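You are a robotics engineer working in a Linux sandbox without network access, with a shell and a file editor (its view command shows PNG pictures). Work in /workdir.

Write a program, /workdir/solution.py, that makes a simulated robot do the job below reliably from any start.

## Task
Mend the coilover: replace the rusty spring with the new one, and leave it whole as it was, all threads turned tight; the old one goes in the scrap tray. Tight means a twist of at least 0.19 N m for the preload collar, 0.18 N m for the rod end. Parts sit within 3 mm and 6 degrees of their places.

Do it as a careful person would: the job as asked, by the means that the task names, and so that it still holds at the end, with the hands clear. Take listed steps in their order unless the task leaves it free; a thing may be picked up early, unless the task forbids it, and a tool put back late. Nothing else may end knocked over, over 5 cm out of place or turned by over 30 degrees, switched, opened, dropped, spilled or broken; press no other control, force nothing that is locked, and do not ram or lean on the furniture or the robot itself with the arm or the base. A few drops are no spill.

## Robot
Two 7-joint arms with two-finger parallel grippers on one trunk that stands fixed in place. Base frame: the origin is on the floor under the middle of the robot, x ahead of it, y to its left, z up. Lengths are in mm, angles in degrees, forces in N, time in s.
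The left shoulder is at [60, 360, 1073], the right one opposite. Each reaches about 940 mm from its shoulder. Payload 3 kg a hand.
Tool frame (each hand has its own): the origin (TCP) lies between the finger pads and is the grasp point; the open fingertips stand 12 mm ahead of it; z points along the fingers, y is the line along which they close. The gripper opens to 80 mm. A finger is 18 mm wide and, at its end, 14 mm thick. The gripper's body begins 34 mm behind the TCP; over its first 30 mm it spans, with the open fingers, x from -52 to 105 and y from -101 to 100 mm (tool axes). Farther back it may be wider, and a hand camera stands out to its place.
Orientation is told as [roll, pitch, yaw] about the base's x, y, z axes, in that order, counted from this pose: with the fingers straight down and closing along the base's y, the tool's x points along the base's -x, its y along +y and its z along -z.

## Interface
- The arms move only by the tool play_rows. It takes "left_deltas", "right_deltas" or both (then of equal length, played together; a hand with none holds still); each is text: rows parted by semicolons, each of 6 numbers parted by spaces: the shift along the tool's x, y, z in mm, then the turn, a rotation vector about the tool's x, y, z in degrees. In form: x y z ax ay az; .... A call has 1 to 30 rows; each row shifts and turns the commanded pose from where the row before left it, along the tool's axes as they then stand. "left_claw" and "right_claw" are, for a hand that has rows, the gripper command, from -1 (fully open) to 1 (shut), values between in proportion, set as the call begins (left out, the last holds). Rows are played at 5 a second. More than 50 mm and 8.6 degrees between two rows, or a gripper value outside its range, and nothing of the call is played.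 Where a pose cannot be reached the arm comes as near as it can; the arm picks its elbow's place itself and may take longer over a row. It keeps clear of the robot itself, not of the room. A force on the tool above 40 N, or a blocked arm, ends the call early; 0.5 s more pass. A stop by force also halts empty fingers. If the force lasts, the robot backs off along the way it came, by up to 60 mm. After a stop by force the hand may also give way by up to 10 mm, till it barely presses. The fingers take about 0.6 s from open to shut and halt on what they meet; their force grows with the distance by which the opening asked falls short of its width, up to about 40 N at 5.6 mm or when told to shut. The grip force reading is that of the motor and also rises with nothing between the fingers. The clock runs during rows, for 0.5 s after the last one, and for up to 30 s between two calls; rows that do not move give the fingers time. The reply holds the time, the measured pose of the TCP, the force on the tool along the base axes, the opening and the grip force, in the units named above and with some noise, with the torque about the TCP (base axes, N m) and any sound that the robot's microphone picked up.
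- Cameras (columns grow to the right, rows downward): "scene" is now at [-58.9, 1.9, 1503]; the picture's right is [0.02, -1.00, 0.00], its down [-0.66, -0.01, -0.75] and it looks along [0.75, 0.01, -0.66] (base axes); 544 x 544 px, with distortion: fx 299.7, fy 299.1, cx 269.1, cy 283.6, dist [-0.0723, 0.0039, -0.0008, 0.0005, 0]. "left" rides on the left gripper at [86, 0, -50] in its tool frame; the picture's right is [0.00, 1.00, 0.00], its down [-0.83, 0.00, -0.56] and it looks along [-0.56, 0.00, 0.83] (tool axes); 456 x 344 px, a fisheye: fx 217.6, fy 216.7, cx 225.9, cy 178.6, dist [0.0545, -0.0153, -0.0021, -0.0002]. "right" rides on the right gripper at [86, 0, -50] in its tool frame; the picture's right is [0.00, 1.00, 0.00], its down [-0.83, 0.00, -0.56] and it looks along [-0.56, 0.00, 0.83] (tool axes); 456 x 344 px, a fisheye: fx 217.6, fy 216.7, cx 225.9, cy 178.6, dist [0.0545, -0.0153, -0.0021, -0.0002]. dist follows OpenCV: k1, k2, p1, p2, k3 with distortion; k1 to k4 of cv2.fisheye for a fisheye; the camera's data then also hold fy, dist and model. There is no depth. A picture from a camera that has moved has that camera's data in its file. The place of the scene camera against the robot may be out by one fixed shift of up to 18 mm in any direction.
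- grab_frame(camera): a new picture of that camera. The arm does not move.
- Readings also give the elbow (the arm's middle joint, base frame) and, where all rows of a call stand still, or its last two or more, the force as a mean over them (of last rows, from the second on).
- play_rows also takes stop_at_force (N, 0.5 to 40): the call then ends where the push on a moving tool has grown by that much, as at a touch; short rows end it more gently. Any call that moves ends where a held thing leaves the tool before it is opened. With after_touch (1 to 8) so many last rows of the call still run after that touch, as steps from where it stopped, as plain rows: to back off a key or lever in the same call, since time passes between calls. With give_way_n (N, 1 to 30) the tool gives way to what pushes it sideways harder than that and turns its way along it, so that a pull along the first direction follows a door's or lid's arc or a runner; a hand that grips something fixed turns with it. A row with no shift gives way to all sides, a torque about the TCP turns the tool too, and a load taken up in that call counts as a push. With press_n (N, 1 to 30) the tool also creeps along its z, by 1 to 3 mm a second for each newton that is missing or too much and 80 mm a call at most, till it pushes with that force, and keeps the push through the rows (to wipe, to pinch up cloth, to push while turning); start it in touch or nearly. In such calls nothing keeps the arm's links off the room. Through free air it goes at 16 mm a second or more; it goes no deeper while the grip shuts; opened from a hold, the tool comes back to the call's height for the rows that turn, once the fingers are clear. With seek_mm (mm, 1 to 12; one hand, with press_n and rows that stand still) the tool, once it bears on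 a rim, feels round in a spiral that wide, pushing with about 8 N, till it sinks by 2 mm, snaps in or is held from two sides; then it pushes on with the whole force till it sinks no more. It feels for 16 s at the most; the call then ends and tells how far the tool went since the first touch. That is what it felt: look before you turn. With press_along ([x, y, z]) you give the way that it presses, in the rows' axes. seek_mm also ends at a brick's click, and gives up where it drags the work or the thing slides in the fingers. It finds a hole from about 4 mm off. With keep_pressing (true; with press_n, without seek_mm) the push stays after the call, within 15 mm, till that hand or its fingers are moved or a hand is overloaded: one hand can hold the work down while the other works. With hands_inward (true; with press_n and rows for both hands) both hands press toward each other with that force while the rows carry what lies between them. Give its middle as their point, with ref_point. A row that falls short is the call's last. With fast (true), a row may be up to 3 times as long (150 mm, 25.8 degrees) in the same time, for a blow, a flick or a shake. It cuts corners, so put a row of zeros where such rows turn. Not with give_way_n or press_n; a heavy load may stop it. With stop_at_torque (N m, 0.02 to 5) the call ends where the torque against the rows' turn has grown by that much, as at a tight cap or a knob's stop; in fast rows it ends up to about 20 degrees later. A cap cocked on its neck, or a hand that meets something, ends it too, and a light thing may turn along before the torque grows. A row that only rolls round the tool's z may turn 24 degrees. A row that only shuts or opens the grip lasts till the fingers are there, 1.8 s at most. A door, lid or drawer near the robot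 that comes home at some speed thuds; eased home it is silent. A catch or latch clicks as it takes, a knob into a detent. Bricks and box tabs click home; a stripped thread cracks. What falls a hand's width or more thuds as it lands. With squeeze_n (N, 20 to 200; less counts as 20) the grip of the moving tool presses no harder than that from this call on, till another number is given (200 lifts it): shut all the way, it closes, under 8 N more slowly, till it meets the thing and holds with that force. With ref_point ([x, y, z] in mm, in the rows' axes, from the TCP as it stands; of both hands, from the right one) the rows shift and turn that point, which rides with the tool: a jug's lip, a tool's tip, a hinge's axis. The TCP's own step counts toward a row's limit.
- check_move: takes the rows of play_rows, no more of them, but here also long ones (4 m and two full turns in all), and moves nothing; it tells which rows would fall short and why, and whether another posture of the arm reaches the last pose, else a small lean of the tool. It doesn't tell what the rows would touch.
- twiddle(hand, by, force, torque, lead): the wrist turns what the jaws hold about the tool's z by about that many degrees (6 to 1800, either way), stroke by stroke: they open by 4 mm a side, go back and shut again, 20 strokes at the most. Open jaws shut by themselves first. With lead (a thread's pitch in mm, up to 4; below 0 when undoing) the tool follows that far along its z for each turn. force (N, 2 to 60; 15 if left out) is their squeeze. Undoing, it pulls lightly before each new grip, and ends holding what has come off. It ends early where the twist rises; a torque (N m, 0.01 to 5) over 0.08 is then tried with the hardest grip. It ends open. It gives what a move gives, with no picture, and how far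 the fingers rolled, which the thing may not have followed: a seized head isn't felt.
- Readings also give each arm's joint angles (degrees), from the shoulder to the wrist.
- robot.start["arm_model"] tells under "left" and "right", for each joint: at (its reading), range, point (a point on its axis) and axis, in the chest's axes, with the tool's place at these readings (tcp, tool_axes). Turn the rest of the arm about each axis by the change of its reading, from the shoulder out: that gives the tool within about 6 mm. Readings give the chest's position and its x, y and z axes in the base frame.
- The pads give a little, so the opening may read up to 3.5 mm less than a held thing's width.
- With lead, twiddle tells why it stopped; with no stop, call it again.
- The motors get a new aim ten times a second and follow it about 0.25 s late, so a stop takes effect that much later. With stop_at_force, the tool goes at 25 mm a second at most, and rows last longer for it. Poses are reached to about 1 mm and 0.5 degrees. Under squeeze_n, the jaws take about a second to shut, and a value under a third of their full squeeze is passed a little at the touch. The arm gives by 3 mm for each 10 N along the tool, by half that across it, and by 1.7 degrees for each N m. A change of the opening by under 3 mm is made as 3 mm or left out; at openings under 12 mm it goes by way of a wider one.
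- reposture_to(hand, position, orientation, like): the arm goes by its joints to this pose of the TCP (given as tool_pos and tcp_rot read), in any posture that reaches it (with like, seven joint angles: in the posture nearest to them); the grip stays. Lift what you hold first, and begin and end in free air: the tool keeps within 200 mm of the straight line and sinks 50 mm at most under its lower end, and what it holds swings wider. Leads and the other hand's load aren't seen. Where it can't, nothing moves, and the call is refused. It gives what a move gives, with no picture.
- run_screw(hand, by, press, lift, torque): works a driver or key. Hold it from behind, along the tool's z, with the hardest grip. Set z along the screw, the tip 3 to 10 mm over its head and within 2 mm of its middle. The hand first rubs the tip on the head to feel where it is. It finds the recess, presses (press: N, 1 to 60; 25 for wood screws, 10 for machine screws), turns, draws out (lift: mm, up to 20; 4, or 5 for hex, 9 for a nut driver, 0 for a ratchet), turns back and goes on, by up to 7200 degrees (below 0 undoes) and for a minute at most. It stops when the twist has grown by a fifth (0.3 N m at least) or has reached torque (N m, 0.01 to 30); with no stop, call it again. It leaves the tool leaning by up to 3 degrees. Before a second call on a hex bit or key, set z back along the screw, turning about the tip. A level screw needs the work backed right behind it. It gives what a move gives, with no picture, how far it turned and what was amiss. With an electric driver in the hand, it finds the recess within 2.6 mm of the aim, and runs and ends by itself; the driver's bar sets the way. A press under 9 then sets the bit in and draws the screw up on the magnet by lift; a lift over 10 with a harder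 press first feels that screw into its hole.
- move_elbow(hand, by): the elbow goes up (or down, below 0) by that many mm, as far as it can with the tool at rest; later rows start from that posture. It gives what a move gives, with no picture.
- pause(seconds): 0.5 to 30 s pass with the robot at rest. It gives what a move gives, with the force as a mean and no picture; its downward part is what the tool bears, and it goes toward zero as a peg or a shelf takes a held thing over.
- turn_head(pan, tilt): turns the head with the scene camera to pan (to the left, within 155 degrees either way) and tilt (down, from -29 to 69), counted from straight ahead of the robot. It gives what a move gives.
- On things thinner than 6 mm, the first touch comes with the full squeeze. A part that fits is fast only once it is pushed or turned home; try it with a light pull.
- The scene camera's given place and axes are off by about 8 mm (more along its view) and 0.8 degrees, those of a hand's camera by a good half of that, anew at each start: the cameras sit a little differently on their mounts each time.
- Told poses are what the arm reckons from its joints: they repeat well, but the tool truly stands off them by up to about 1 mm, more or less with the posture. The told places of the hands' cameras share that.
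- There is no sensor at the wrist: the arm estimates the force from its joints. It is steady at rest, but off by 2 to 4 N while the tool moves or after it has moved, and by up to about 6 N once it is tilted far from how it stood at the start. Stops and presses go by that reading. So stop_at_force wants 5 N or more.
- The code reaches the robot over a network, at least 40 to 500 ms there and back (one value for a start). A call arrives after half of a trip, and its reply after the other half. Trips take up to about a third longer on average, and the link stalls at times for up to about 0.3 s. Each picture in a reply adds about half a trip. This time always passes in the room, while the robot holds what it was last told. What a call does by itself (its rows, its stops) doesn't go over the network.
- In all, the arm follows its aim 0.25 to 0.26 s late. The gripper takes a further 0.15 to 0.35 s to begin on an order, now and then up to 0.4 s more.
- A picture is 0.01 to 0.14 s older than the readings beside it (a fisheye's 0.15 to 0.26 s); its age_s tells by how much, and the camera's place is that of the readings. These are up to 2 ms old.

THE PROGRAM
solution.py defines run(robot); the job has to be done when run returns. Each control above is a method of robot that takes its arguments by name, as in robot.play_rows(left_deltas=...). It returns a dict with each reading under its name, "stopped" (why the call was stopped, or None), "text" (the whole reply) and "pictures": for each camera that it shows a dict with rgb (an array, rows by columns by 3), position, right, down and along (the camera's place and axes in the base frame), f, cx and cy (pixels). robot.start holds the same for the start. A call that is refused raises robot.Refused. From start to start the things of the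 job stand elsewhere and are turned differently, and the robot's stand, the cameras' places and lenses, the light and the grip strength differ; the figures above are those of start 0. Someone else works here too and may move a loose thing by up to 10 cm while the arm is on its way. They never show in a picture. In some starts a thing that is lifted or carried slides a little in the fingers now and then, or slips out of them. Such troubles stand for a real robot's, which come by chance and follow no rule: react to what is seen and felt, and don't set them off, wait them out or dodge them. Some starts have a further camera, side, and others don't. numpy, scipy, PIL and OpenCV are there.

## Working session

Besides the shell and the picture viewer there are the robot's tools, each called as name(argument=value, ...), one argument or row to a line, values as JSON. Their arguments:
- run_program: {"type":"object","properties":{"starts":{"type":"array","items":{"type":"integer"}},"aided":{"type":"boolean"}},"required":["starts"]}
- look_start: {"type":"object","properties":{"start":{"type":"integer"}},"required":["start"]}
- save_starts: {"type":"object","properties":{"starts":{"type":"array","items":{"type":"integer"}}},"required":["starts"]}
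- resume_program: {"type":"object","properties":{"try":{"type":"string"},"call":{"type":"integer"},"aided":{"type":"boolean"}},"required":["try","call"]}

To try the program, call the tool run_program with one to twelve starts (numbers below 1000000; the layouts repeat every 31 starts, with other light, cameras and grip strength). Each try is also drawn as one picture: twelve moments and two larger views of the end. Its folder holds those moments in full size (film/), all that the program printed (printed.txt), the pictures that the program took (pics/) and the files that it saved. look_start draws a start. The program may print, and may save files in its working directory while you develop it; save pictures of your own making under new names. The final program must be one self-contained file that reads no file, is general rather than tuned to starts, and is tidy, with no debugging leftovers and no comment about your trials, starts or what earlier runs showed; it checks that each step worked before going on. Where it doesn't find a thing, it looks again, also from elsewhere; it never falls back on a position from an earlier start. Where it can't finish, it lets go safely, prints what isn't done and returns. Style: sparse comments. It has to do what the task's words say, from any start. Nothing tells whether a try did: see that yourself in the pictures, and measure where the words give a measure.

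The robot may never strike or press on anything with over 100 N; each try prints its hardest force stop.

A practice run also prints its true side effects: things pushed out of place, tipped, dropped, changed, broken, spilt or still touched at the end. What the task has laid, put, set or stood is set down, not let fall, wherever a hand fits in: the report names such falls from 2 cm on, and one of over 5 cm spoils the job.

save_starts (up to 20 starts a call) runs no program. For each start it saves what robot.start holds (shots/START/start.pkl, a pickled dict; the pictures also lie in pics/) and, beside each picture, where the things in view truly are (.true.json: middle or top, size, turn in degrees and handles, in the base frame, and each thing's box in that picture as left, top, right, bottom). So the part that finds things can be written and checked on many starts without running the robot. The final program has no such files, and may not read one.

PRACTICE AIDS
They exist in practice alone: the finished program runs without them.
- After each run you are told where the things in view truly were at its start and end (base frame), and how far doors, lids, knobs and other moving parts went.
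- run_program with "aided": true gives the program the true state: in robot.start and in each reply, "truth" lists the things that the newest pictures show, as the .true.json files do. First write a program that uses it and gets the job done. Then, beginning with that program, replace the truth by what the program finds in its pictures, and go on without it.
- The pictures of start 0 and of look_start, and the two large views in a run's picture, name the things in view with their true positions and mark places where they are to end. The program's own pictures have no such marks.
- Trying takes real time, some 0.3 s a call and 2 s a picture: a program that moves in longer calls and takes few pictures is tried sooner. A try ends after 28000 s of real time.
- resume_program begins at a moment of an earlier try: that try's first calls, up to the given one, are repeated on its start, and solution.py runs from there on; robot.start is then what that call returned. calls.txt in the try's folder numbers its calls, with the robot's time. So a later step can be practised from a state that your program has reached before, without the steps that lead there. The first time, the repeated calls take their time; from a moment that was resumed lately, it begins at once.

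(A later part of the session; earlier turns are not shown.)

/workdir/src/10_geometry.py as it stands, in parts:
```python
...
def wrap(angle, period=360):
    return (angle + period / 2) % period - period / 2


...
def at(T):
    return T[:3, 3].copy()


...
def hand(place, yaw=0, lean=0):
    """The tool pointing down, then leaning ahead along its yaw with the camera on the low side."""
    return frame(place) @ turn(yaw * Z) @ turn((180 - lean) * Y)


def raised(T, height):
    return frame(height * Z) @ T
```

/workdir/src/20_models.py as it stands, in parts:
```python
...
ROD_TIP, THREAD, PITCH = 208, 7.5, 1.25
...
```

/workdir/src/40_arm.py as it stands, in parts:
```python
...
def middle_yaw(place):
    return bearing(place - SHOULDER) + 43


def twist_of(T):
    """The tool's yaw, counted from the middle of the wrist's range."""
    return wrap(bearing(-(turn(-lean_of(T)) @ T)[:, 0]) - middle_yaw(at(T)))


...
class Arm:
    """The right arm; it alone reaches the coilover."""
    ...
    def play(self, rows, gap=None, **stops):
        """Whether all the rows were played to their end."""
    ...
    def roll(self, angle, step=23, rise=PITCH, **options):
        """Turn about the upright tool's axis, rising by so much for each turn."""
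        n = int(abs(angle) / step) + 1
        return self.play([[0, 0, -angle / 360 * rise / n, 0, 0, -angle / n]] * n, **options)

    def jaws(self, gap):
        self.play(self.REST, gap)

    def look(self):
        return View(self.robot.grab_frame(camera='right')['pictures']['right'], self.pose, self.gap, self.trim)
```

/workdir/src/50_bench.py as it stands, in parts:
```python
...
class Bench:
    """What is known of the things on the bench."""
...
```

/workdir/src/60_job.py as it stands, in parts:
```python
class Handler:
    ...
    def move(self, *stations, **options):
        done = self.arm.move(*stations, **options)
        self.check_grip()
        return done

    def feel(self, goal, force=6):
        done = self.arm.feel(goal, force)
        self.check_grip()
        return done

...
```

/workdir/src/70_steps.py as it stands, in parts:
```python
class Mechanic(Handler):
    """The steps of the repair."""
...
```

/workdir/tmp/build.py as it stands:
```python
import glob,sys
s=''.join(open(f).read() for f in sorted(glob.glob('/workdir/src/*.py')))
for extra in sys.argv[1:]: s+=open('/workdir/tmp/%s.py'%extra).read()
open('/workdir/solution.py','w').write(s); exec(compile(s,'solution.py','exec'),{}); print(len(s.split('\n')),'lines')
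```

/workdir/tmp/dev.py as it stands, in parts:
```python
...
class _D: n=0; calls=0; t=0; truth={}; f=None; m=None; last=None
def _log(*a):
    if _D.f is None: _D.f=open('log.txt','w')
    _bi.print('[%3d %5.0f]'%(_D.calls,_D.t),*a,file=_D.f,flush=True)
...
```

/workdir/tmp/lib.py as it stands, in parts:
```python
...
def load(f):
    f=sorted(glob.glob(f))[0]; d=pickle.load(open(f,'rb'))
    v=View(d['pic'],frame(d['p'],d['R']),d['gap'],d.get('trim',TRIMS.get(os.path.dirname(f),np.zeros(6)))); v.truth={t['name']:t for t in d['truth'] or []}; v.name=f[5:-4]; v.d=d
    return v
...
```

View /workdir/runs/016_start2/film.png

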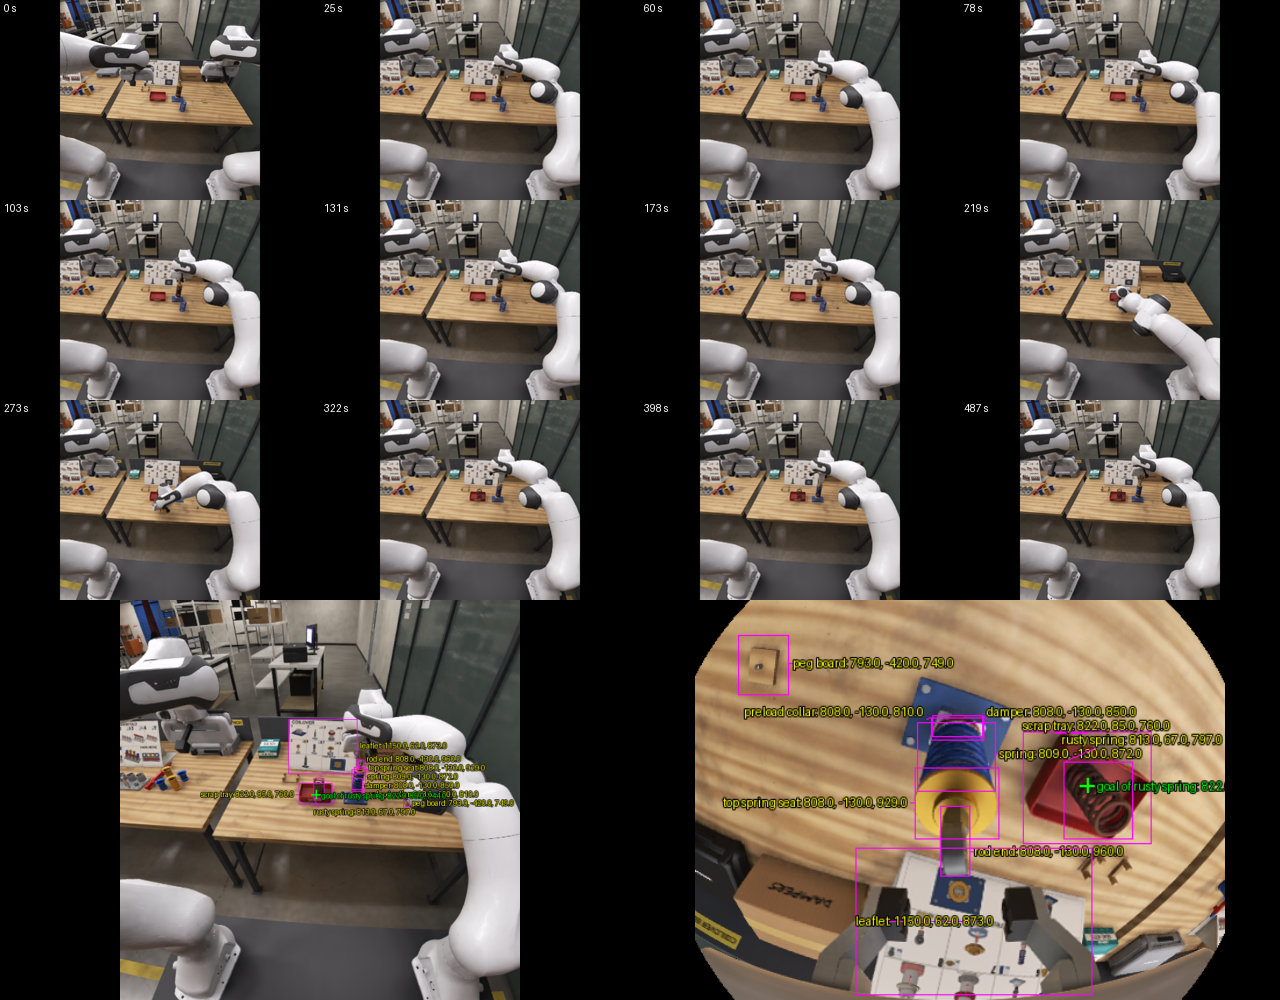

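```bash
cd /workdir && ls runs/ | tr '\n' ' '; sed -n '/rod end/,$p' tmp/aided1.py | tail -45; for d in runs/009_start2 runs/009_start13 runs/009_start1; do echo $d; tail -12 $d/printed.txt | cut -c1-250; done; grep -i 'sound\|heard\|crack\|click' runs/016_start2/log.txt | cut -c1-300
```

```text
002_start0 003_start0 004_start0 005_start0 006_start0 007_start0 007_start15 008_start7 009_start1 009_start10 009_start11 009_start13 009_start2 009_start4 009_start6 010_start1 011_start1 012_start1 013_start13 014_start10 015_start2 016_start2     a.grip(50, n=1); seat_pose = a.cp.copy(), a.cR
    a.move(a.cp+50*Z, step=15, still=2); see('left_seat','top spring seat')
    a.move(spot+1010*Z, claw=-1); a.move(c+990*Z, aim(y,10), still=2); see('pre_rusty','rusty spring')
    a.move(c+975*Z, aim(y,35), still=2); see('pre_rusty')
    a.move(c+917*Z, step=12, still=3); a.show('at rusty'); a.grip(0, n=1); a.show('grip rusty'); see('held_rusty','rusty spring')
    a.move(c+1070*Z, step=10, still=2); a.show('rusty up'); see('held_rusty','rusty spring','damper','spring guide','bump stop')
    tr = np.array(T['scrap']['top'][:2]+[0.])+[-5,-25,0]
    a.move(tr+1070*Z-30*u, aim(az(tr),35), still=2); see('held_rusty','rusty spring','scrap tray')
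    a.move(tr+900*Z); a.move(tr+860*Z, still=2); see('held_rusty','rusty spring','scrap tray')
    a.move(tr+830*Z, step=3, stop_at_force=6); a.show('rusty down')
    a.grip(80, n=1); a.move(a.cp+50*Z, step=15, still=2); see('left_rusty','rusty spring')
    a.move(tr+1030*Z-30*u); a.move(c+1000*Z, aim(y,10), still=2); see('bare','damper','spring guide','bump stop','spring')
    for k in range(3):
        sp = np.array(T['spring']['centre'][:2]+[0.]); ys = az(sp); us = np.array([np.cos(np.radians(ys)), np.sin(np.radians(ys)), 0])
        lean = next((l for l in range(30,66,5) if reach(sp+838*Z, aim(ys,l))<708), 55)
        if k==0: a.move(sp+1010*Z-40*us, aim(ys,lean), still=2); see('pre_new','spring')
        elif k==1: a.move(sp+890*Z, aim(ys,lean), still=2); a.show('over new'); see('pre_new','spring')
        else: a.move(sp+880*Z, aim(ys,lean), still=2)
    a.move(sp+838*Z, step=12, still=2); a.show('at new'); a.grip(0, n=1); a.show('grip new'); see('held_new','spring')
    a.move(sp+880*Z, step=10, still=2); see('held_new','spring')
    a.move(sp+1075*Z-20*us); a.move(c+1075*Z, aim(y,lean), still=2); a.show('new over'); see('held_new','spring')
    a.move(c+945*Z, step=10, still=2, stop_at_force=8); a.show('new mid'); see('held_new','spring','damper')
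    a.move(c+910*Z, step=2, stop_at_force=6); a.show('new down'); see('held_new','spring','damper')
    a.grip(80, n=1); a.move(c+975*Z, step=15); a.move(c+990*Z, aim(y,5), still=2); see('left_new','spring','damper')
    a.move(spot+990*Z, seat_pose[1]); a.move(seat_pose[0]+50*Z, still=2, claw=-0.25); see('pre_seat2','top spring seat')
    a.move(seat_pose[0]+0.3*Z, step=12, still=2); a.grip(0, n=1); a.show('grip seat'); see('held_seat','top spring seat')
    a.move(spot+995*Z); a.move(c+995*Z); a.move(c+980*Z, still=2); see('held_seat','top spring seat','damper')
    a.move(c+938*Z, step=2, stop_at_force=6); a.show('seat on'); see('held_seat','top spring seat','damper')
    a.grip(40, n=1); a.move(c+990*Z, step=15, still=2); see('left_seat2','top spring seat','spring','damper')
    a.move(peg+1000*Z, peg_pose[1]); a.move(peg_pose[0]+50*Z, still=2); see('pre_end2','rod end')
    a.move(peg_pose[0], step=12, still=2); a.grip(0, n=1); a.show('grip end'); see('held_end','rod end')
    a.move(a.cp+20*Z, step=5); a.move(peg+1000*Z); a.move(c+1000*Z, aim(90,0)); a.move(c+985*Z, still=2); see('held_end','rod end','damper')
    a.move(c+970*Z, step=1.5, stop_at_force=6); a.show('end on'); see('held_end','rod end','damper')
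    a.move(a.cp-1*Z, aim(90,0), still=2); a.show('pressed')
    for k in range(11):
        a.play([O]*3+[[0,0,0.625/8,0,0,22.5]]*8, claw=1)
        a.play([O]*2+[[0,0,-1/8*(k==0),0,0,-22.5]]*8, claw=0)
    a.sync()
    for k in range(4):
        a.grip(0,n=1)
        r=a.spin(-180,dz=-0.5,per=8,stop_at_torque=0.35); a.show('tight%d'%k); see('held_end','rod end','damper')
        if r['stopped']: break
        a.grip(40,n=1); a.spin(180,per=23)
    a.grip(40, n=1); a.show('released'); a.move(c+1005*Z, step=15, still=2); see('done','rod end','damper','top spring seat','spring')
    a.move(c-100*u+1050*Z, aim(0,10), still=2); see('done'); see('scene', cam='scene')
runs/009_start2
tight0 t 322.2 p [ 808.3 -129.8  970.2] rpy [-0.2, -0.1, -89.9] F [ 0.   0.5 -0.5] T [ 0.15  0.04 -0.22] gap 11.1 33.0 stop None
    TRUE held_end rod end ([808.0, -130.0, 960.0], 90.0, 0, [939.0, 982.0], 'rel', array([ -0.3,  -0.2, -10.2]))
    TRUE held_end damper ([808.0, -130.0, 850.0], -93.0, 0, [752.0, 948.0], 'rel', array([  -0.3,   -0.2, -120.2]))
tight1 t 331.0 p [ 808.3 -130.5  970.3] rpy [-0.1, 0.2, 19.3] F [-0.4  0.   0.4] T [ 0.04 -0.05 -0.11] gap 11.1 32.8 stop stopped in row 10 (right hand): the torque grew by the amount asked; the commanded pose is now the measured one
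     ['stopped in row 10 (right hand): the torque grew by the amount asked; the commanded pose is now the measured one']
    TRUE held_end rod end ([808.0, -131.0, 960.0], 19.0, 0, [939.0, 981.0], 'rel', array([ -0.3,  -0.5, -10.3]))
    TRUE held_end damper ([808.0, -131.0, 850.0], -92.0, 0, [752.0, 948.0], 'rel', array([  -0.3,   -0.5, -120.3]))
released t 332.9 p [ 808.3 -130.4  970.3] rpy [-0.1, 0.2, 19.3] F [0.0, 0.21, 0.36] T [ 0.05 -0.06 -0.12] gap 40.0 0.0 stop None
    TRUE done rod end ([808.0, -131.0, 960.0], 19.0, 0, [939.0, 981.0], 'rel', array([  0.6,  -1.1, -45. ]))
    TRUE done damper ([808.0, -131.0, 850.0], -92.0, 0, [752.0, 948.0], 'rel', array([   0.6,   -1.1, -155. ]))
    TRUE done top spring seat ([808.0, -130.0, 929.0], -92.0, 0, [920.0, 939.0], 'rel', array([  0.6,  -0.1, -76. ]))
    TRUE done spring ([808.0, -130.0, 872.0], -65.0, 0, [818.0, 927.0], 'rel', array([ 6.00e-01, -1.00e-01, -1.33e+02]))
runs/009_start13
tight0 t 317.6 p [ 807.7 -131.   969.4] rpy [0.0, 0.4, -90.1] F [ 0.4  0.  -0.8] T [0.22 0.18 0.06] gap 11.0 32.8 stop None
    TRUE held_end rod end ([808.0, -132.0, 960.0], 90.0, 1, [939.0, 982.0], 'rel', array([ 0.3, -1. , -9.4]))
    TRUE held_end damper ([808.0, -131.0, 850.0], -93.0, 1, [752.0, 948.0], 'rel', array([   0.3,    0. , -119.4]))
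tight1 t 326.5 p [ 807.4 -130.5  969.7] rpy [0.0, 0.0, 15.1] F [-1.  -1.4 -0.7] T [0.4  0.24 0.06] gap 11.0 33.3 stop stopped in row 11 (right hand): the torque grew by the amount asked; the commanded pose is now the measured one
     ['stopped in row 11 (right hand): the torque grew by the amount asked; the commanded pose is now the measured one']
    TRUE held_end rod end ([808.0, -131.0, 960.0], 15.0, 0, [939.0, 982.0], 'rel', array([ 0.6, -0.5, -9.7]))
    TRUE held_end damper ([808.0, -131.0, 850.0], -90.0, 0, [752.0, 948.0], 'rel', array([   0.6,   -0.5, -119.7]))
released t 327.9 p [ 807.4 -130.5  969.8] rpy [0.0, 0.0, 15.1] F [-0.21, -1.3, -1.01] T [0.47 0.17 0.06] gap 40.1 0.1 stop None
    TRUE done rod end ([808.0, -131.0, 960.0], 15.0, 0, [939.0, 981.0], 'rel', array([  0.1,  -1. , -45.4]))
    TRUE done damper ([808.0, -131.0, 850.0], -90.0, 0, [752.0, 948.0], 'rel', array([ 1.000e-01, -1.000e+00, -1.554e+02]))
    TRUE done top spring seat ([808.0, -131.0, 929.0], -95.0, 0, [920.0, 939.0], 'rel', array([  0.1,  -1. , -76.4]))
    TRUE done spring ([808.0, -131.0, 872.0], -94.0, 0, [818.0, 927.0], 'rel', array([ 1.000e-01, -1.000e+00, -1.334e+02]))
runs/009_start1
tight0 t 353.0 p [ 808.  -130.1  970.3] rpy [-0.1, 0.3, -89.6] F [-0.1  1.7  0.2] T [ 0.08 -0.01  0.07] gap 11.2 38.1 stop None
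    TRUE held_end rod end ([808.0, -131.0, 960.0], 90.0, 0, [939.0, 982.0], 'rel', array([  0. ,  -0.9, -10.3]))
    TRUE held_end damper ([808.0, -131.0, 850.0], -93.0, 0, [752.0, 948.0], 'rel', array([   0. ,   -0.9, -120.3]))
tight1 t 360.9 p [ 808.3 -130.4  970.9] rpy [-0.2, -0.1, 82.9] F [-0.9  0.6  0.4] T [ 0.   -0.16  0.28] gap 11.2 38.4 stop stopped in row 3 (right hand): the torque grew by the amount asked; the commanded pose is now the measured one
     ['stopped in row 3 (right hand): the torque grew by the amount asked; the commanded pose is now the measured one']
    TRUE held_end rod end ([808.0, -130.0, 960.0], 83.0, 0, [939.0, 982.0], 'rel', array([ -0.3,   0.4, -10.9]))
    TRUE held_end damper ([808.0, -130.0, 850.0], -93.0, 0, [752.0, 948.0], 'rel', array([  -0.3,    0.4, -120.9]))
released t 362.9 p [ 808.2 -130.5  970.8] rpy [-0.1, 0.0, 82.4] F [-0.68, -0.05, 0.32] T [-0.03 -0.08 -0.13] gap 40.0 0.0 stop None
    TRUE done rod end ([808.0, -130.0, 960.0], 84.0, 0, [939.0, 982.0], 'rel', array([  0.5,  -0.2, -45.2]))
    TRUE done damper ([808.0, -130.0, 850.0], -93.0, 0, [752.0, 948.0], 'rel', array([   0.5,   -0.2, -155.2]))
    TRUE done top spring seat ([592.0, -451.0, 749.0], -95.0, 0, [740.0, 759.0], 'rel', array([-215.5, -321.2, -256.2]))
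    TRUE done spring ([809.0, -131.0, 869.0], -175.0, 0, [815.0, 924.0], 'rel', array([   1.5,   -1.2, -136.2]))
```

```bash
cd /workdir && awk '/STEP start_end/{c=1} c' runs/016_start2/log.txt | cut -c1-230 | sed -n 18,62p; grep -A22 '^\[335' runs/016_start2/log.txt | grep -v TW | cut -c1-200
```

```text
[214   311]    gauge q 0.61 [ 1.5  0.4 32. ] turn [0.  0.5 0. ] [ 806.6 -130.6  980.4] yaw -20 tilt 2 ERR [-0.4  0.4 -0.6] (yaw 160 tilt 0)
[214   311]    has_slid False hold [ 0.5  0.  32.4] [ 806.7 -131.1  980. ] yaw -20 tilt 0 ERR [-0.3 -0.1 -1. ] (yaw 160 tilt 0)
[215   311]    look 054_start_end
[216   313]      . [807.2, -130.0, 984.1] [0.0, 0.2, -19.9] F [0.7, 0.1, -0.5] Tz -0.13 gap 11.1 q [14 53  5 50 -4 77 38]
[217   314]      . [807.6, -129.4, 978.1] [-0.1, 0.2, -19.9] F [1.1, -0.1, 0.7] Tz -0.17 gap 11.1 q [14 53  5 50 -4 77 38] stopped in row 4 (right hand): the force on the tool changed by as much as was asked; the commanded pose no
[217   314]    lower -0.2
[218   314]    look 055_has_slid
[218   314]    gauge q 0.54 [ 1.2  0.6 32.1] turn [-0.  -0.4 -0. ] [ 807.  -128.6  967.4] yaw -20 tilt 1 ERR [-0.   0.4 -0.6] (yaw 160 tilt 0)
[218   314]    has_slid False hold [ 0.5  0.  32.4] [ 807.1 -129.2  967.1] yaw -20 tilt 0 ERR [ 0.1 -0.2 -0.9] (yaw 160 tilt 0)
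[219   315]      . [807.5, -129.5, 978.1] [-0.1, 0.2, -19.9] F [1.2, -0.1, 2.8] Tz -0.17 gap 11.1 q [14 53  5 50 -4 77 38]
[220   317]      . [807.8, -129.4, 977.8] [0.0, 0.2, -94.9] F [-0.1, -0.7, 2.6] Tz -0.05 gap 11.1 q [ 20  53  -6  51   5  76 110]
[221   317]    look 056_is_caught
[222   319]      . [808.2, -129.3, 980.0] [-0.2, -0.1, -94.7] F [0.4, -0.2, -8.6] Tz -0.08 gap 11.1 q [ 20  54  -6  50   5  77 110]
[223   319]    look 057_is_caught
[224   321]      . [808.5, -129.5, 978.0] [-0.1, 0.0, -94.7] F [-0.1, -0.7, 0.8] Tz -0.07 gap 11.1 q [ 20  54  -6  50   5  77 110]
[224   321]    is_caught True
[225   322]      . [808.1, -129.4, 976.6] [-0.2, 0.0, -94.7] F [0.4, -0.5, 0.4] Tz -0.08 gap 44.0 q [ 20  54  -6  50   5  76 110]
[226   324]      . [808.5, -129.5, 1016.0] [-0.2, 0.0, -94.7] F [-0.8, 0.1, -1.1] Tz -0.1 gap 44.0 q [ 20  54  -6  44   5  83 110]
[226   324] =====STEP _tighten
[228   329]      . [806.3, -129.1, 1016.5] [-0.1, 0.1, 85.4] F [0.7, -1.2, -0.4] Tz -0.13 gap 40.0 q [  9  54  17  46 -14  82 -64]
[229   329]    look 058_confirm
[229   329]    on_axis rod end q 0.52 [ 807.1 -129.8  966.9] yaw 86 tilt 0 ERR [-0.9  1.2 -0.1] (yaw 85 tilt 0)
[230   332]      . [807.3, -130.0, 1002.0] [0.0, 0.1, 86.4] F [0.3, -0.5, 1.5] Tz -0.12 gap 40.0 q [  9  54  17  48 -14  80 -65]
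[231   334]      . [807.1, -129.1, 976.6] [0.0, 0.1, 86.3] F [-0.1, 0.0, 1.4] Tz 0.07 gap 40.0 q [  9  54  17  51 -14  77 -64]
[232   336]      . [807.2, -129.3, 976.5] [0.0, -0.4, 86.3] F [0.0, -0.3, -0.3] Tz 0.08 gap 11.1 q [  8  54  17  51 -14  76 -64]
[232   336] TIGHT start 7.189353695372006 86.39839806663703
[233   338]      . [807.0, -129.4, 976.1] [0.0, -0.2, -93.8] F [2.1, -0.8, -0.1] Tz -0.14 gap 11.1 q [ 22  53 -10  51   8  76 108]
[234   339]      . [806.9, -129.1, 976.1] [0.0, 0.4, -93.7] F [0.4, 0.4, -0.2] Tz -0.15 gap 40.0 q [ 22  53  -9  52   8  76 108]
[235   341]      . [807.2, -129.4, 975.7] [0.3, -0.5, 86.6] F [1.0, 0.1, -0.4] Tz 0.02 gap 40.0 q [  9  54  16  51 -13  76 -65]
[236   343]      . [807.4, -129.5, 977.0] [0.2, -0.5, 86.4] F [0.9, -0.1, 0.9] Tz -0.01 gap 11.1 q [  9  54  16  51 -13  76 -65]
[237   345]      . [807.2, -130.1, 976.5] [0.0, 0.0, -94.1] F [-0.2, -2.9, 2.6] Tz 0.0 gap 11.1 q [ 22  53 -10  52   8  76 108]
[238   346]      . [807.0, -128.7, 975.1] [-0.1, 0.5, -93.6] F [0.5, -0.9, -0.3] Tz -0.02 gap 40.0 q [ 22  53 -10  52   9  76 108]
[239   349]      . [806.4, -128.4, 975.7] [-0.1, -0.3, 86.7] F [0.6, 0.2, -0.6] Tz -0.12 gap 40.0 q [  9  53  16  52 -13  76 -65]
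[240   350]      . [806.7, -128.9, 974.6] [-0.1, -0.3, 86.0] F [0.2, 0.2, -0.6] Tz -0.15 gap 11.1 q [  9  53  16  52 -13  76 -64]
[241   352]      . [806.3, -128.7, 974.2] [0.3, -0.1, -94.0] F [1.7, -2.4, 1.5] Tz -0.15 gap 11.1 q [ 21  53  -8  53   6  75 109]
[242   354]      . [807.5, -129.6, 974.9] [-0.4, 0.3, -94.0] F [-0.3, -0.1, -0.1] Tz -0.12 gap 40.0 q [ 21  53  -7  51   6  76 109]
[243   356]      . [807.8, -129.4, 975.3] [0.7, -0.4, 86.8] F [-0.1, 0.1, -1.4] Tz 0.04 gap 40.0 q [  8  55  18  50 -14  78 -65]
[244   357]      . [807.5, -129.5, 974.5] [0.2, -0.5, 86.5] F [1.1, -0.4, -1.1] Tz 0.01 gap 11.1 q [  8  54  18  51 -14  76 -64]
[245   360]      . [807.1, -129.6, 974.0] [0.0, 0.3, -93.9] F [1.3, -2.6, 0.6] Tz -0.21 gap 11.1 q [ 22  53  -9  52   8  75 108]
[246   361]      . [807.5, -129.4, 974.9] [-0.5, 0.2, -93.9] F [0.7, 0.2, -0.1] Tz -0.21 gap 40.0 q [ 21  54  -9  50   8  77 108]
[247   363]      . [807.5, -129.5, 975.3] [0.4, -0.2, 86.5] F [0.2, 0.4, -0.1] Tz 0.04 gap 40.0 q [  9  54  16  50 -13  77 -65]
[248   364]      . [807.5, -129.3, 975.1] [0.4, -0.2, 86.2] F [1.1, 0.2, 0.2] Tz 0.06 gap 11.1 q [  9  54  16  50 -13  77 -64]
[249   367]      . [808.0, -129.5, 974.4] [-0.2, -0.1, -93.7] F [0.5, -1.9, 2.7] Tz -0.06 gap 11.1 q [ 22  54 -10  51   8  76 108]
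[250   368]      . [806.4, -128.7, 973.3] [-0.3, 0.4, -93.6] F [-0.2, -0.2, -0.6] Tz 0.05 gap 40.0 q [ 22  53 -10  52   8  76 108]
[251   370]      . [806.1, -129.5, 973.5] [0.2, -0.3, 86.5] F [0.6, -0.3, -0.4] Tz 0.01 gap 40.0 q [  9  54  16  52 -13  76 -65]
[335   468]      . [806.3, -129.6, 970.4] [0.1, 0.3, -93.5] F [2.7, 0.1, -2.0] Tz 0.32 gap 11.1 q [ 22  53  -9  53   8  74 108]
[336   470]      . [806.7, -129.3, 969.7] [-0.2, -0.3, -94.6] F [0.2, 0.0, 0.9] Tz -0.06 gap 40.0 q [ 22  54 -10  52   8  76 109]
[337   473]      . [806.9, -129.4, 969.4] [0.3, 0.2, 85.5] F [0.5, 0.2, -0.9] Tz -0.04 gap 40.0 q [  9  54  16  51 -13  76 -64]
[338   474]      . [807.2, -129.2, 969.2] [0.2, 0.2, 85.5] F [1.5, 1.0, 0.2] Tz 0.05 gap 11.1 q [  9  54  16  51 -13  76 -64]
[339   475]      . [807.6, -129.4, 969.2] [0.2, 0.1, 80.1] F [1.3, 0.3, -0.2] Tz 0.44 gap 11.1 q [ 10  54  15  51 -13  76 -59]
[340   476]      . [807.4, -129.4, 969.2] [0.1, 0.1, 74.2] F [2.9, -0.3, 0.5] Tz 0.42 gap 11.1 q [ 10  54  14  52 -12  76 -53]
[341   477]      . [807.7, -129.6, 969.2] [0.1, 0.0, 68.1] F [1.0, 1.5, -0.4] Tz 0.41 gap 11.1 q [ 10  54  13  52 -11  76 -47]
[342   478]      . [807.7, -129.5, 969.2] [0.1, 0.0, 62.3] F [1.8, 0.0, 1.7] Tz 0.33 gap 11.1 q [ 11  54  13  52 -10  75 -42]
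[343   479]      . [807.9, -129.3, 969.2] [0.2, 0.2, 56.2] F [3.9, 0.2, -0.7] Tz 0.43 gap 11.1 q [ 11  54  12  51 -10  76 -36]
[344   480]      . [807.8, -129.4, 969.2] [0.1, 0.1, 50.3] F [1.8, -0.6, 0.0] Tz 0.48 gap 11.1 q [ 12  54  11  52  -9  76 -30]
[345   480]      . [807.4, -129.6, 969.2] [0.0, -0.1, 44.5] F [2.4, 0.3, 0.1] Tz 0.62 gap 11.1 q [ 12  53  10  52  -8  75 -24]
[346   481]      . [807.8, -129.5, 969.2] [-0.1, 0.2, 38.6] F [3.8, -0.3, 0.0] Tz 0.63 gap 11.3 q [ 13  54   9  52  -8  75 -19]
[347   482]      . [807.7, -129.5, 969.2] [-0.1, 0.3, 32.5] F [2.3, -0.1, -0.4] Tz 0.79 gap 11.6 q [ 13  54   8  51  -7  76 -13]
[348   483]      . [807.8, -129.9, 969.2] [-0.2, 0.2, 26.4] F [1.8, -0.1, -0.3] Tz 0.72 gap 12.0 q [14 54  7 51 -6 76 -7]
```

```bash
cd /workdir && cat > tmp/x_resume.py <<'E'

def _restore(robot,path):
    m=Mechanic(robot); d,b,trim=_pk.load(open(path,'rb')); m.__dict__.update(d); m.bench=Bench(b['rig']); m.bench.__dict__.update(b); m.arm.trim=trim; return m
E
cat > tmp/x_thread.py <<'E'

def _run(robot):
    arm=Arm(robot); c=np.array([807.3,-129.5,0]); O=np.zeros(6)
    F=lambda:_D.last['right_contact_force'][2]
    yaw=lambda:twist_of(arm.pose)+middle_yaw(at(arm.pose))
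    def tr():
        arm.look(); return [(_D.truth[n]['centre'],_D.truth[n]['yaw'],_D.truth[n]['foot_top_z']) for n in ('rod end','damper')]
    def tq():
        arm.play([O]*4); return arm.torque
    for y0,probe,far in ((20,0,0),(20,1,0),(50,0,1),(-10,1,1)):
        if far: arm.move(hand(c+1010*Z,0),hand(c+[-120,-150,900],0),hand(c+1010*Z,y0))
        arm.move(hand(c+986*Z,y0)); arm.feel(hand(c+972*Z,y0)); z=arm.pose[2,3]; _log('R seton',y0,z,tr())
        y=y0
        while probe and y>-75:
            arm.move(hand(c+(z-1)*Z,y)); y-=15; arm.move(hand(c+(z-1)*Z,y)); arm.move(hand(c+(z+4)*Z,y)); _log('R probe',y0-y,F())
            if F()<-5: break
        arm.move(hand(c+(z-1)*Z,y)); arm.move(hand(c+(z-1)*Z,-90)); done=y0+90; z-=done/360*PITCH
        arm.move(hand(c+z*Z,-90),gap=40)
        for k in range(11):
            arm.play([O]*2+[[0,0,0,0,0,-22.5]]*8,40); arm.play([O]*3+[[0,0,.625/8,0,0,22.5]]*8,0); done+=180; z-=.625
        stop=False
        while not stop and done<2700:
            arm.jaws(40); arm.move(hand(c+z*Z,90)); b=tq(); arm.jaws(0); g0=arm.gap; out=[]
            for j in range(30):
                arm.roll(-6); done+=6; out.append('%d:%.2f'%(done-2160,arm.torque-b))
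                if arm.gap>g0+0.3: stop=True; break
            z-=.625; _log('R in',*out)
        _log('R tight',done-2160,yaw(),tr()); arm.jaws(40); b=tq(); _log('R rel',tr()); arm.jaws(0); out=[]
        for j in range(20):
            arm.roll(4); done-=4; out.append('%d:%.2f'%(done-2160,arm.torque-b))
        _log('R out',*out)
        y=yaw(); arm.jaws(40); arm.move(hand(c+970.5*Z,wrap(y+30,180)-30))
        for k in range(14):
            arm.play([O]*3+[[0,0,-.625/8,0,0,-22.5]]*8,0)
            if k>=10:
                arm.play([[0,0,-5,0,0,0],O,O]); f=F(); _log('R pull',done-180*(k+1),f)
                if f>-5: break
                arm.play([[0,0,5,0,0,0]])
            arm.play([O]*2+[[0,0,0,0,0,22.5]]*8,40)
        arm.move(raised(arm.pose,20)); _log('R off',tr())
E
python3 tmp/build.py dev x_thread
```

```text
1293 lines
```

resume_program(
  try="016_start2",
  call=214,
  aided=true,
)

```text
start 2: the program ran to its end; ended at 1240 s after 448 calls; force stops 0; side effects: co end is still touched; picture: runs/017_start2/film.png
truly, at the start (base frame, mm): damper middle [808.0, -130.0, 850.0], turned -90.0 degrees; spring guide middle [808.0, -130.0, 822.0], turned -89.0 degrees; bump stop middle [808.0, -130.0, 893.0], turned -90.0 degrees; spring middle [652.0, -166.0, 793.0], turned -59.0 degrees; top spring seat middle [808.0, -130.0, 929.0], turned -90.0 degrees; preload collar middle [808.0, -130.0, 810.0], turned -90.0 degrees; rod end middle [808.0, -130.0, 960.0], turned -90.0 degrees; rusty spring middle [808.0, -130.0, 872.0], turned -90.0 degrees; scrap top [822.0, 85.0, 744.0], turned -90.0 degrees
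truly, at the end (base frame, mm): damper middle [808.0, -130.0, 850.0], turned -88.0 degrees; spring guide middle [808.0, -130.0, 822.0], turned -81.0 degrees; bump stop middle [807.0, -130.0, 893.0], turned -89.0 degrees; spring middle [808.0, -130.0, 872.0], turned -45.0 degrees; top spring seat middle [808.0, -130.0, 929.0], turned -74.0 degrees; preload collar middle [808.0, -130.0, 810.0], turned -81.0 degrees; rod end middle [807.0, -130.0, 994.0], turned -124.0 degrees; rusty spring middle [813.0, 67.0, 797.0], turned -102.0 degrees; scrap top [822.0, 85.0, 744.0], turned -90.0 degrees; scrap tray middle [822.0, 85.0, 760.0], turned -90.0 degrees; peg board middle [793.0, -420.0, 749.0], turned -90.0 degrees; leaflet middle [1150.0, 62.0, 873.0], turned -93.0 degrees
```

```bash
cd /workdir && grep '\] R ' runs/017_start2/log.txt | cut -c1-420; grep -i 'sound\|heard\|crack\|click' runs/017_start2/log.txt | cut -c1-300
```

```text
[  3   315] R seton 20 977.7 [([808.0, -130.0, 968.0], -160.0, [946.0, 989.0]), ([807.0, -130.0, 850.0], -90.0, [752.0, 948.0])]
[ 62   430] R in -64:0.05 -58:-0.03 -52:-0.16 -46:0.01 -40:0.02 -34:0.01 -28:-0.01 -22:-0.11 -16:0.02 -10:0.06 -4:-0.05 2:-0.08 8:-0.06 14:-0.02 20:0.08 26:0.08 32:0.11 38:-0.04 44:0.00 50:0.07 56:0.27 62:0.35 68:0.29 74:0.21 80:0.30 86:0.28 92:0.34 98:0.52 104:0.57 110:0.55
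[ 69   442] R in 116:0.59 122:0.81 128:0.56
[ 70   442] R tight 128 73.20026180005237 [([808.0, -130.0, 960.0], 76.0, [938.0, 981.0]), ([808.0, -130.0, 850.0], -93.0, [752.0, 948.0])]
[ 73   445] R rel [([808.0, -130.0, 960.0], 76.0, [938.0, 981.0]), ([808.0, -130.0, 850.0], -93.0, [752.0, 948.0])]
[ 94   464] R out 124:0.05 120:-0.15 116:-0.49 112:-0.62 108:-0.52 104:-0.41 100:-0.44 96:-0.50 92:-0.47 88:-0.27 84:-0.20 80:-0.22 76:-0.21 72:-0.21 68:-0.21 64:-0.23 60:-0.25 56:-0.20 52:-0.25 48:-0.30
[118   544] R pull 228 -9.1
[122   554] R pull 48 -8.3
[126   563] R pull -132 -9.0
[130   572] R pull -312 -1.3
[132   573] R off [([807.0, -129.0, 994.0], -29.0, [972.0, 1015.0]), ([807.0, -130.0, 850.0], -90.0, [752.0, 948.0])]
[135   579] R seton 20 981.3 [([807.0, -130.0, 968.0], -160.0, [946.0, 989.0]), ([807.0, -130.0, 850.0], -90.0, [752.0, 948.0])]
[138   583] R probe 15 -4.9
[141   587] R probe 30 -8.1
[183   685] R in -64:0.01 -58:0.15 -52:0.16 -46:0.12 -40:0.12 -34:0.04 -28:0.17 -22:0.17 -16:0.28 -10:0.28 -4:0.36 2:0.22 8:0.50
[184   685] R tight 8 13.19982546685327 [([807.0, -130.0, 960.0], -164.0, [939.0, 982.0]), ([808.0, -130.0, 850.0], -93.0, [752.0, 948.0])]
[187   688] R rel [([808.0, -130.0, 960.0], -164.0, [939.0, 982.0]), ([808.0, -130.0, 850.0], -93.0, [752.0, 948.0])]
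[208   708] R out 4:0.13 0:0.02 -4:-0.18 -8:-0.01 -12:-0.10 -16:-0.04 -20:0.13 -24:0.08 -28:0.13 -32:0.15 -36:0.11 -40:0.15 -44:0.26 -48:0.29 -52:0.16 -56:0.26 -60:0.32 -64:0.32 -68:0.38 -72:0.16
[232   787] R pull 108 -8.6
[236   796] R pull -72 -2.7
[238   798] R off [([807.0, -128.0, 993.0], -88.0, [972.0, 1015.0]), ([808.0, -130.0, 850.0], -88.0, [752.0, 948.0])]
[242   807] R seton 50 980.1 [([808.0, -130.0, 968.0], -130.0, [946.0, 989.0]), ([808.0, -130.0, 850.0], -89.0, [752.0, 948.0])]
[280   903] R in -34:0.07 -28:0.09 -22:0.01 -16:-0.03 -10:-0.04 -4:0.08 2:0.30 8:0.47 14:0.69
[281   903] R tight 14 36.999999999999986 [([808.0, -130.0, 960.0], -137.0, [939.0, 982.0]), ([808.0, -130.0, 850.0], -93.0, [752.0, 948.0])]
[284   906] R rel [([808.0, -130.0, 960.0], -136.0, [939.0, 982.0]), ([808.0, -130.0, 850.0], -93.0, [752.0, 948.0])]
[305   925] R out 10:0.33 6:-0.05 2:-0.11 -2:-0.40 -6:-0.36 -10:-0.33 -14:-0.19 -18:-0.18 -22:-0.12 -26:-0.01 -30:-0.12 -34:-0.20 -38:-0.14 -42:-0.06 -46:-0.04 -50:0.10 -54:0.08 -58:0.14 -62:0.06 -66:0.05
[329  1003] R pull 114 -8.6
[333  1011] R pull -66 -0.8
[335  1012] R off [([807.0, -128.0, 993.0], -64.0, [972.0, 1015.0]), ([808.0, -130.0, 850.0], -88.0, [752.0, 948.0])]
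[339  1022] R seton -10 979.9 [([808.0, -130.0, 968.0], 170.0, [946.0, 989.0]), ([808.0, -130.0, 850.0], -88.0, [752.0, 948.0])]
[342  1026] R probe 15 -4.4
[345  1030] R probe 30 -8.1
[393  1134] R in -94:-0.04 -88:-0.11 -82:0.03 -76:0.06 -70:0.16 -64:0.31 -58:0.26 -52:0.11 -46:0.11 -40:0.02 -34:0.07 -28:0.19 -22:0.21 -16:0.25 -10:0.32 -4:0.34 2:0.57 8:0.75 14:1.01
[394  1134] R tight 14 -22.699999999999996 [([807.0, -129.0, 960.0], 163.0, [939.0, 982.0]), ([808.0, -130.0, 850.0], -93.0, [752.0, 948.0])]
[397  1137] R rel [([808.0, -130.0, 960.0], 164.0, [939.0, 982.0]), ([808.0, -130.0, 850.0], -93.0, [752.0, 948.0])]
[418  1156] R out 10:0.40 6:0.06 2:0.00 -2:-0.33 -6:-0.31 -10:-0.33 -14:-0.17 -18:-0.11 -22:-0.17 -26:-0.05 -30:-0.01 -34:0.06 -38:0.10 -42:0.06 -46:-0.06 -50:0.01 -54:-0.07 -58:-0.05 -62:-0.06 -66:-0.11
[442  1230] R pull 114 -7.9
[446  1238] R pull -66 -1.0
[448  1240] R off [([807.0, -130.0, 994.0], -124.0, [972.0, 1015.0]), ([808.0, -130.0, 850.0], -88.0, [752.0, 948.0])]
```

```bash
cd /workdir
cat > tmp/x_thread.py <<'E'

def _run(robot):
    arm=Arm(robot); c=np.array([807.3,-129.5,0]); O=np.zeros(6)
    F=lambda:_D.last['right_contact_force'][2]
    yaw=lambda:twist_of(arm.pose)+middle_yaw(at(arm.pose))
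    def tr():
        arm.look(); return [(n[:5],_D.truth[n]['yaw'],_D.truth[n]['foot_top_z']) for n in ('rod end','damper','top spring seat','spring','preload collar') if n in _D.truth]
    def tq():
        arm.play([O]*4); return arm.torque
    def top(z):
        arm.jaws(40); arm.move(hand(c+(z+28)*Z,yaw())); arm.move(hand(c+(z+28)*Z,-90),gap=0); arm.move(hand(c+(z+18)*Z,-90),step=1,stop_at_force=6)
        h=arm.pose[2,3]; arm.move(hand(c+(z+28)*Z,-90)); arm.jaws(40); arm.move(hand(c+z*Z,-90)); return h
    for y0,extra in ((20,72),(20,72)):
        arm.move(hand(c+986*Z,y0)); arm.feel(hand(c+972*Z,y0)); z=arm.pose[2,3]; _log('R seton',y0,z,tr())
        y=y0
        arm.move(hand(c+(z-1)*Z,y)); arm.move(hand(c+(z-1)*Z,-90)); done=y0+90; z=977.7-done/360*PITCH
        arm.move(hand(c+z*Z,-90),gap=40); _log('R top',done,top(z),tr())
        for k in range(11):
            arm.play([O]*2+[[0,0,0,0,0,-22.5]]*8,40); arm.play([O]*3+[[0,0,.625/8,0,0,22.5]]*8,0); done+=180; z-=.625
            if k in (0,1,3,7,9,10): _log('R top',done,top(z),tr())
        arm.jaws(40); arm.move(hand(c+z*Z,90)); b=tq(); arm.jaws(0); g0=arm.gap; out=[]
        for j in range(30):
            arm.roll(-6); done+=6; out.append('%d:%.2f'%(done-2160,arm.torque-b))
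            if arm.gap>g0+0.3 or done-2160>=extra: break
        _log('R in',*out)
        _log('R tight',done-2160,yaw(),tr()); arm.jaws(40); b=tq(); _log('R rel',tr()); arm.jaws(0); out=[]
        for j in range(25):
            arm.roll(4); done-=4; out.append('%d:%.2f'%(done-2160,arm.torque-b))
        _log('R out',*out,tr())
        y=wrap(yaw()+90,180)-90+0; y=y if y>-95 else y+180
        arm.move(hand(c+970*Z,90)); done-=round(90-yaw())*0; d=(90-y)%180; done-=wrap(d,180)
        arm.jaws(40); arm.move(hand(c+970*Z,-90))
        for k in range(11):
            arm.play([O]*3+[[0,0,-.625/8,0,0,-22.5]]*8,0); arm.play([O]*2+[[0,0,0,0,0,22.5]]*8,40); done-=180
        _log('R top',done,top(977),tr()); arm.jaws(0)
        for k in range(24):
            arm.roll(30); done-=30
            arm.play([[0,0,-5,0,0,0],O,O]); f=F(); _log('R pull',done,f)
            if f>-4.5: break
            arm.play([[0,0,5,0,0,0]])
            if k%6==5: arm.jaws(40); arm.move(hand(c+977.7*Z,-90)); arm.jaws(0)
        arm.move(raised(arm.pose,20)); _log('R off',tr())
E
python3 tmp/build.py dev x_thread
```

```text
1295 lines
```

resume_program(
  try="016_start2",
  call=214,
  aided=true,
)

```text
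start 2: the program ran to its end; ended at 941 s after 380 calls; force stops 0; side effects: co end is still touched; picture: runs/018_start2/film.png
truly, at the start (base frame, mm): damper middle [808.0, -130.0, 850.0], turned -90.0 degrees; spring guide middle [808.0, -130.0, 822.0], turned -89.0 degrees; bump stop middle [808.0, -130.0, 893.0], turned -90.0 degrees; spring middle [652.0, -166.0, 793.0], turned -59.0 degrees; top spring seat middle [808.0, -130.0, 929.0], turned -90.0 degrees; preload collar middle [808.0, -130.0, 810.0], turned -90.0 degrees; rod end middle [808.0, -130.0, 960.0], turned -90.0 degrees; rusty spring middle [808.0, -130.0, 872.0], turned -90.0 degrees; scrap top [822.0, 85.0, 744.0], turned -90.0 degrees
truly, at the end (base frame, mm): damper middle [808.0, -130.0, 850.0], turned -87.0 degrees; spring guide middle [808.0, -130.0, 822.0], turned -87.0 degrees; bump stop middle [808.0, -130.0, 894.0], turned -87.0 degrees; spring middle [809.0, -130.0, 872.0], turned -51.0 degrees; top spring seat middle [808.0, -130.0, 929.0], turned -80.0 degrees; preload collar middle [808.0, -130.0, 810.0], turned -87.0 degrees; rod end middle [808.0, -129.0, 993.0], turned -150.0 degrees; rusty spring middle [813.0, 67.0, 797.0], turned -102.0 degrees; scrap top [822.0, 85.0, 744.0], turned -90.0 degrees; scrap tray middle [822.0, 85.0, 760.0], turned -90.0 degrees; peg board middle [793.0, -420.0, 749.0], turned -90.0 degrees; leaflet middle [1150.0, 62.0, 873.0], turned -93.0 degrees
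```

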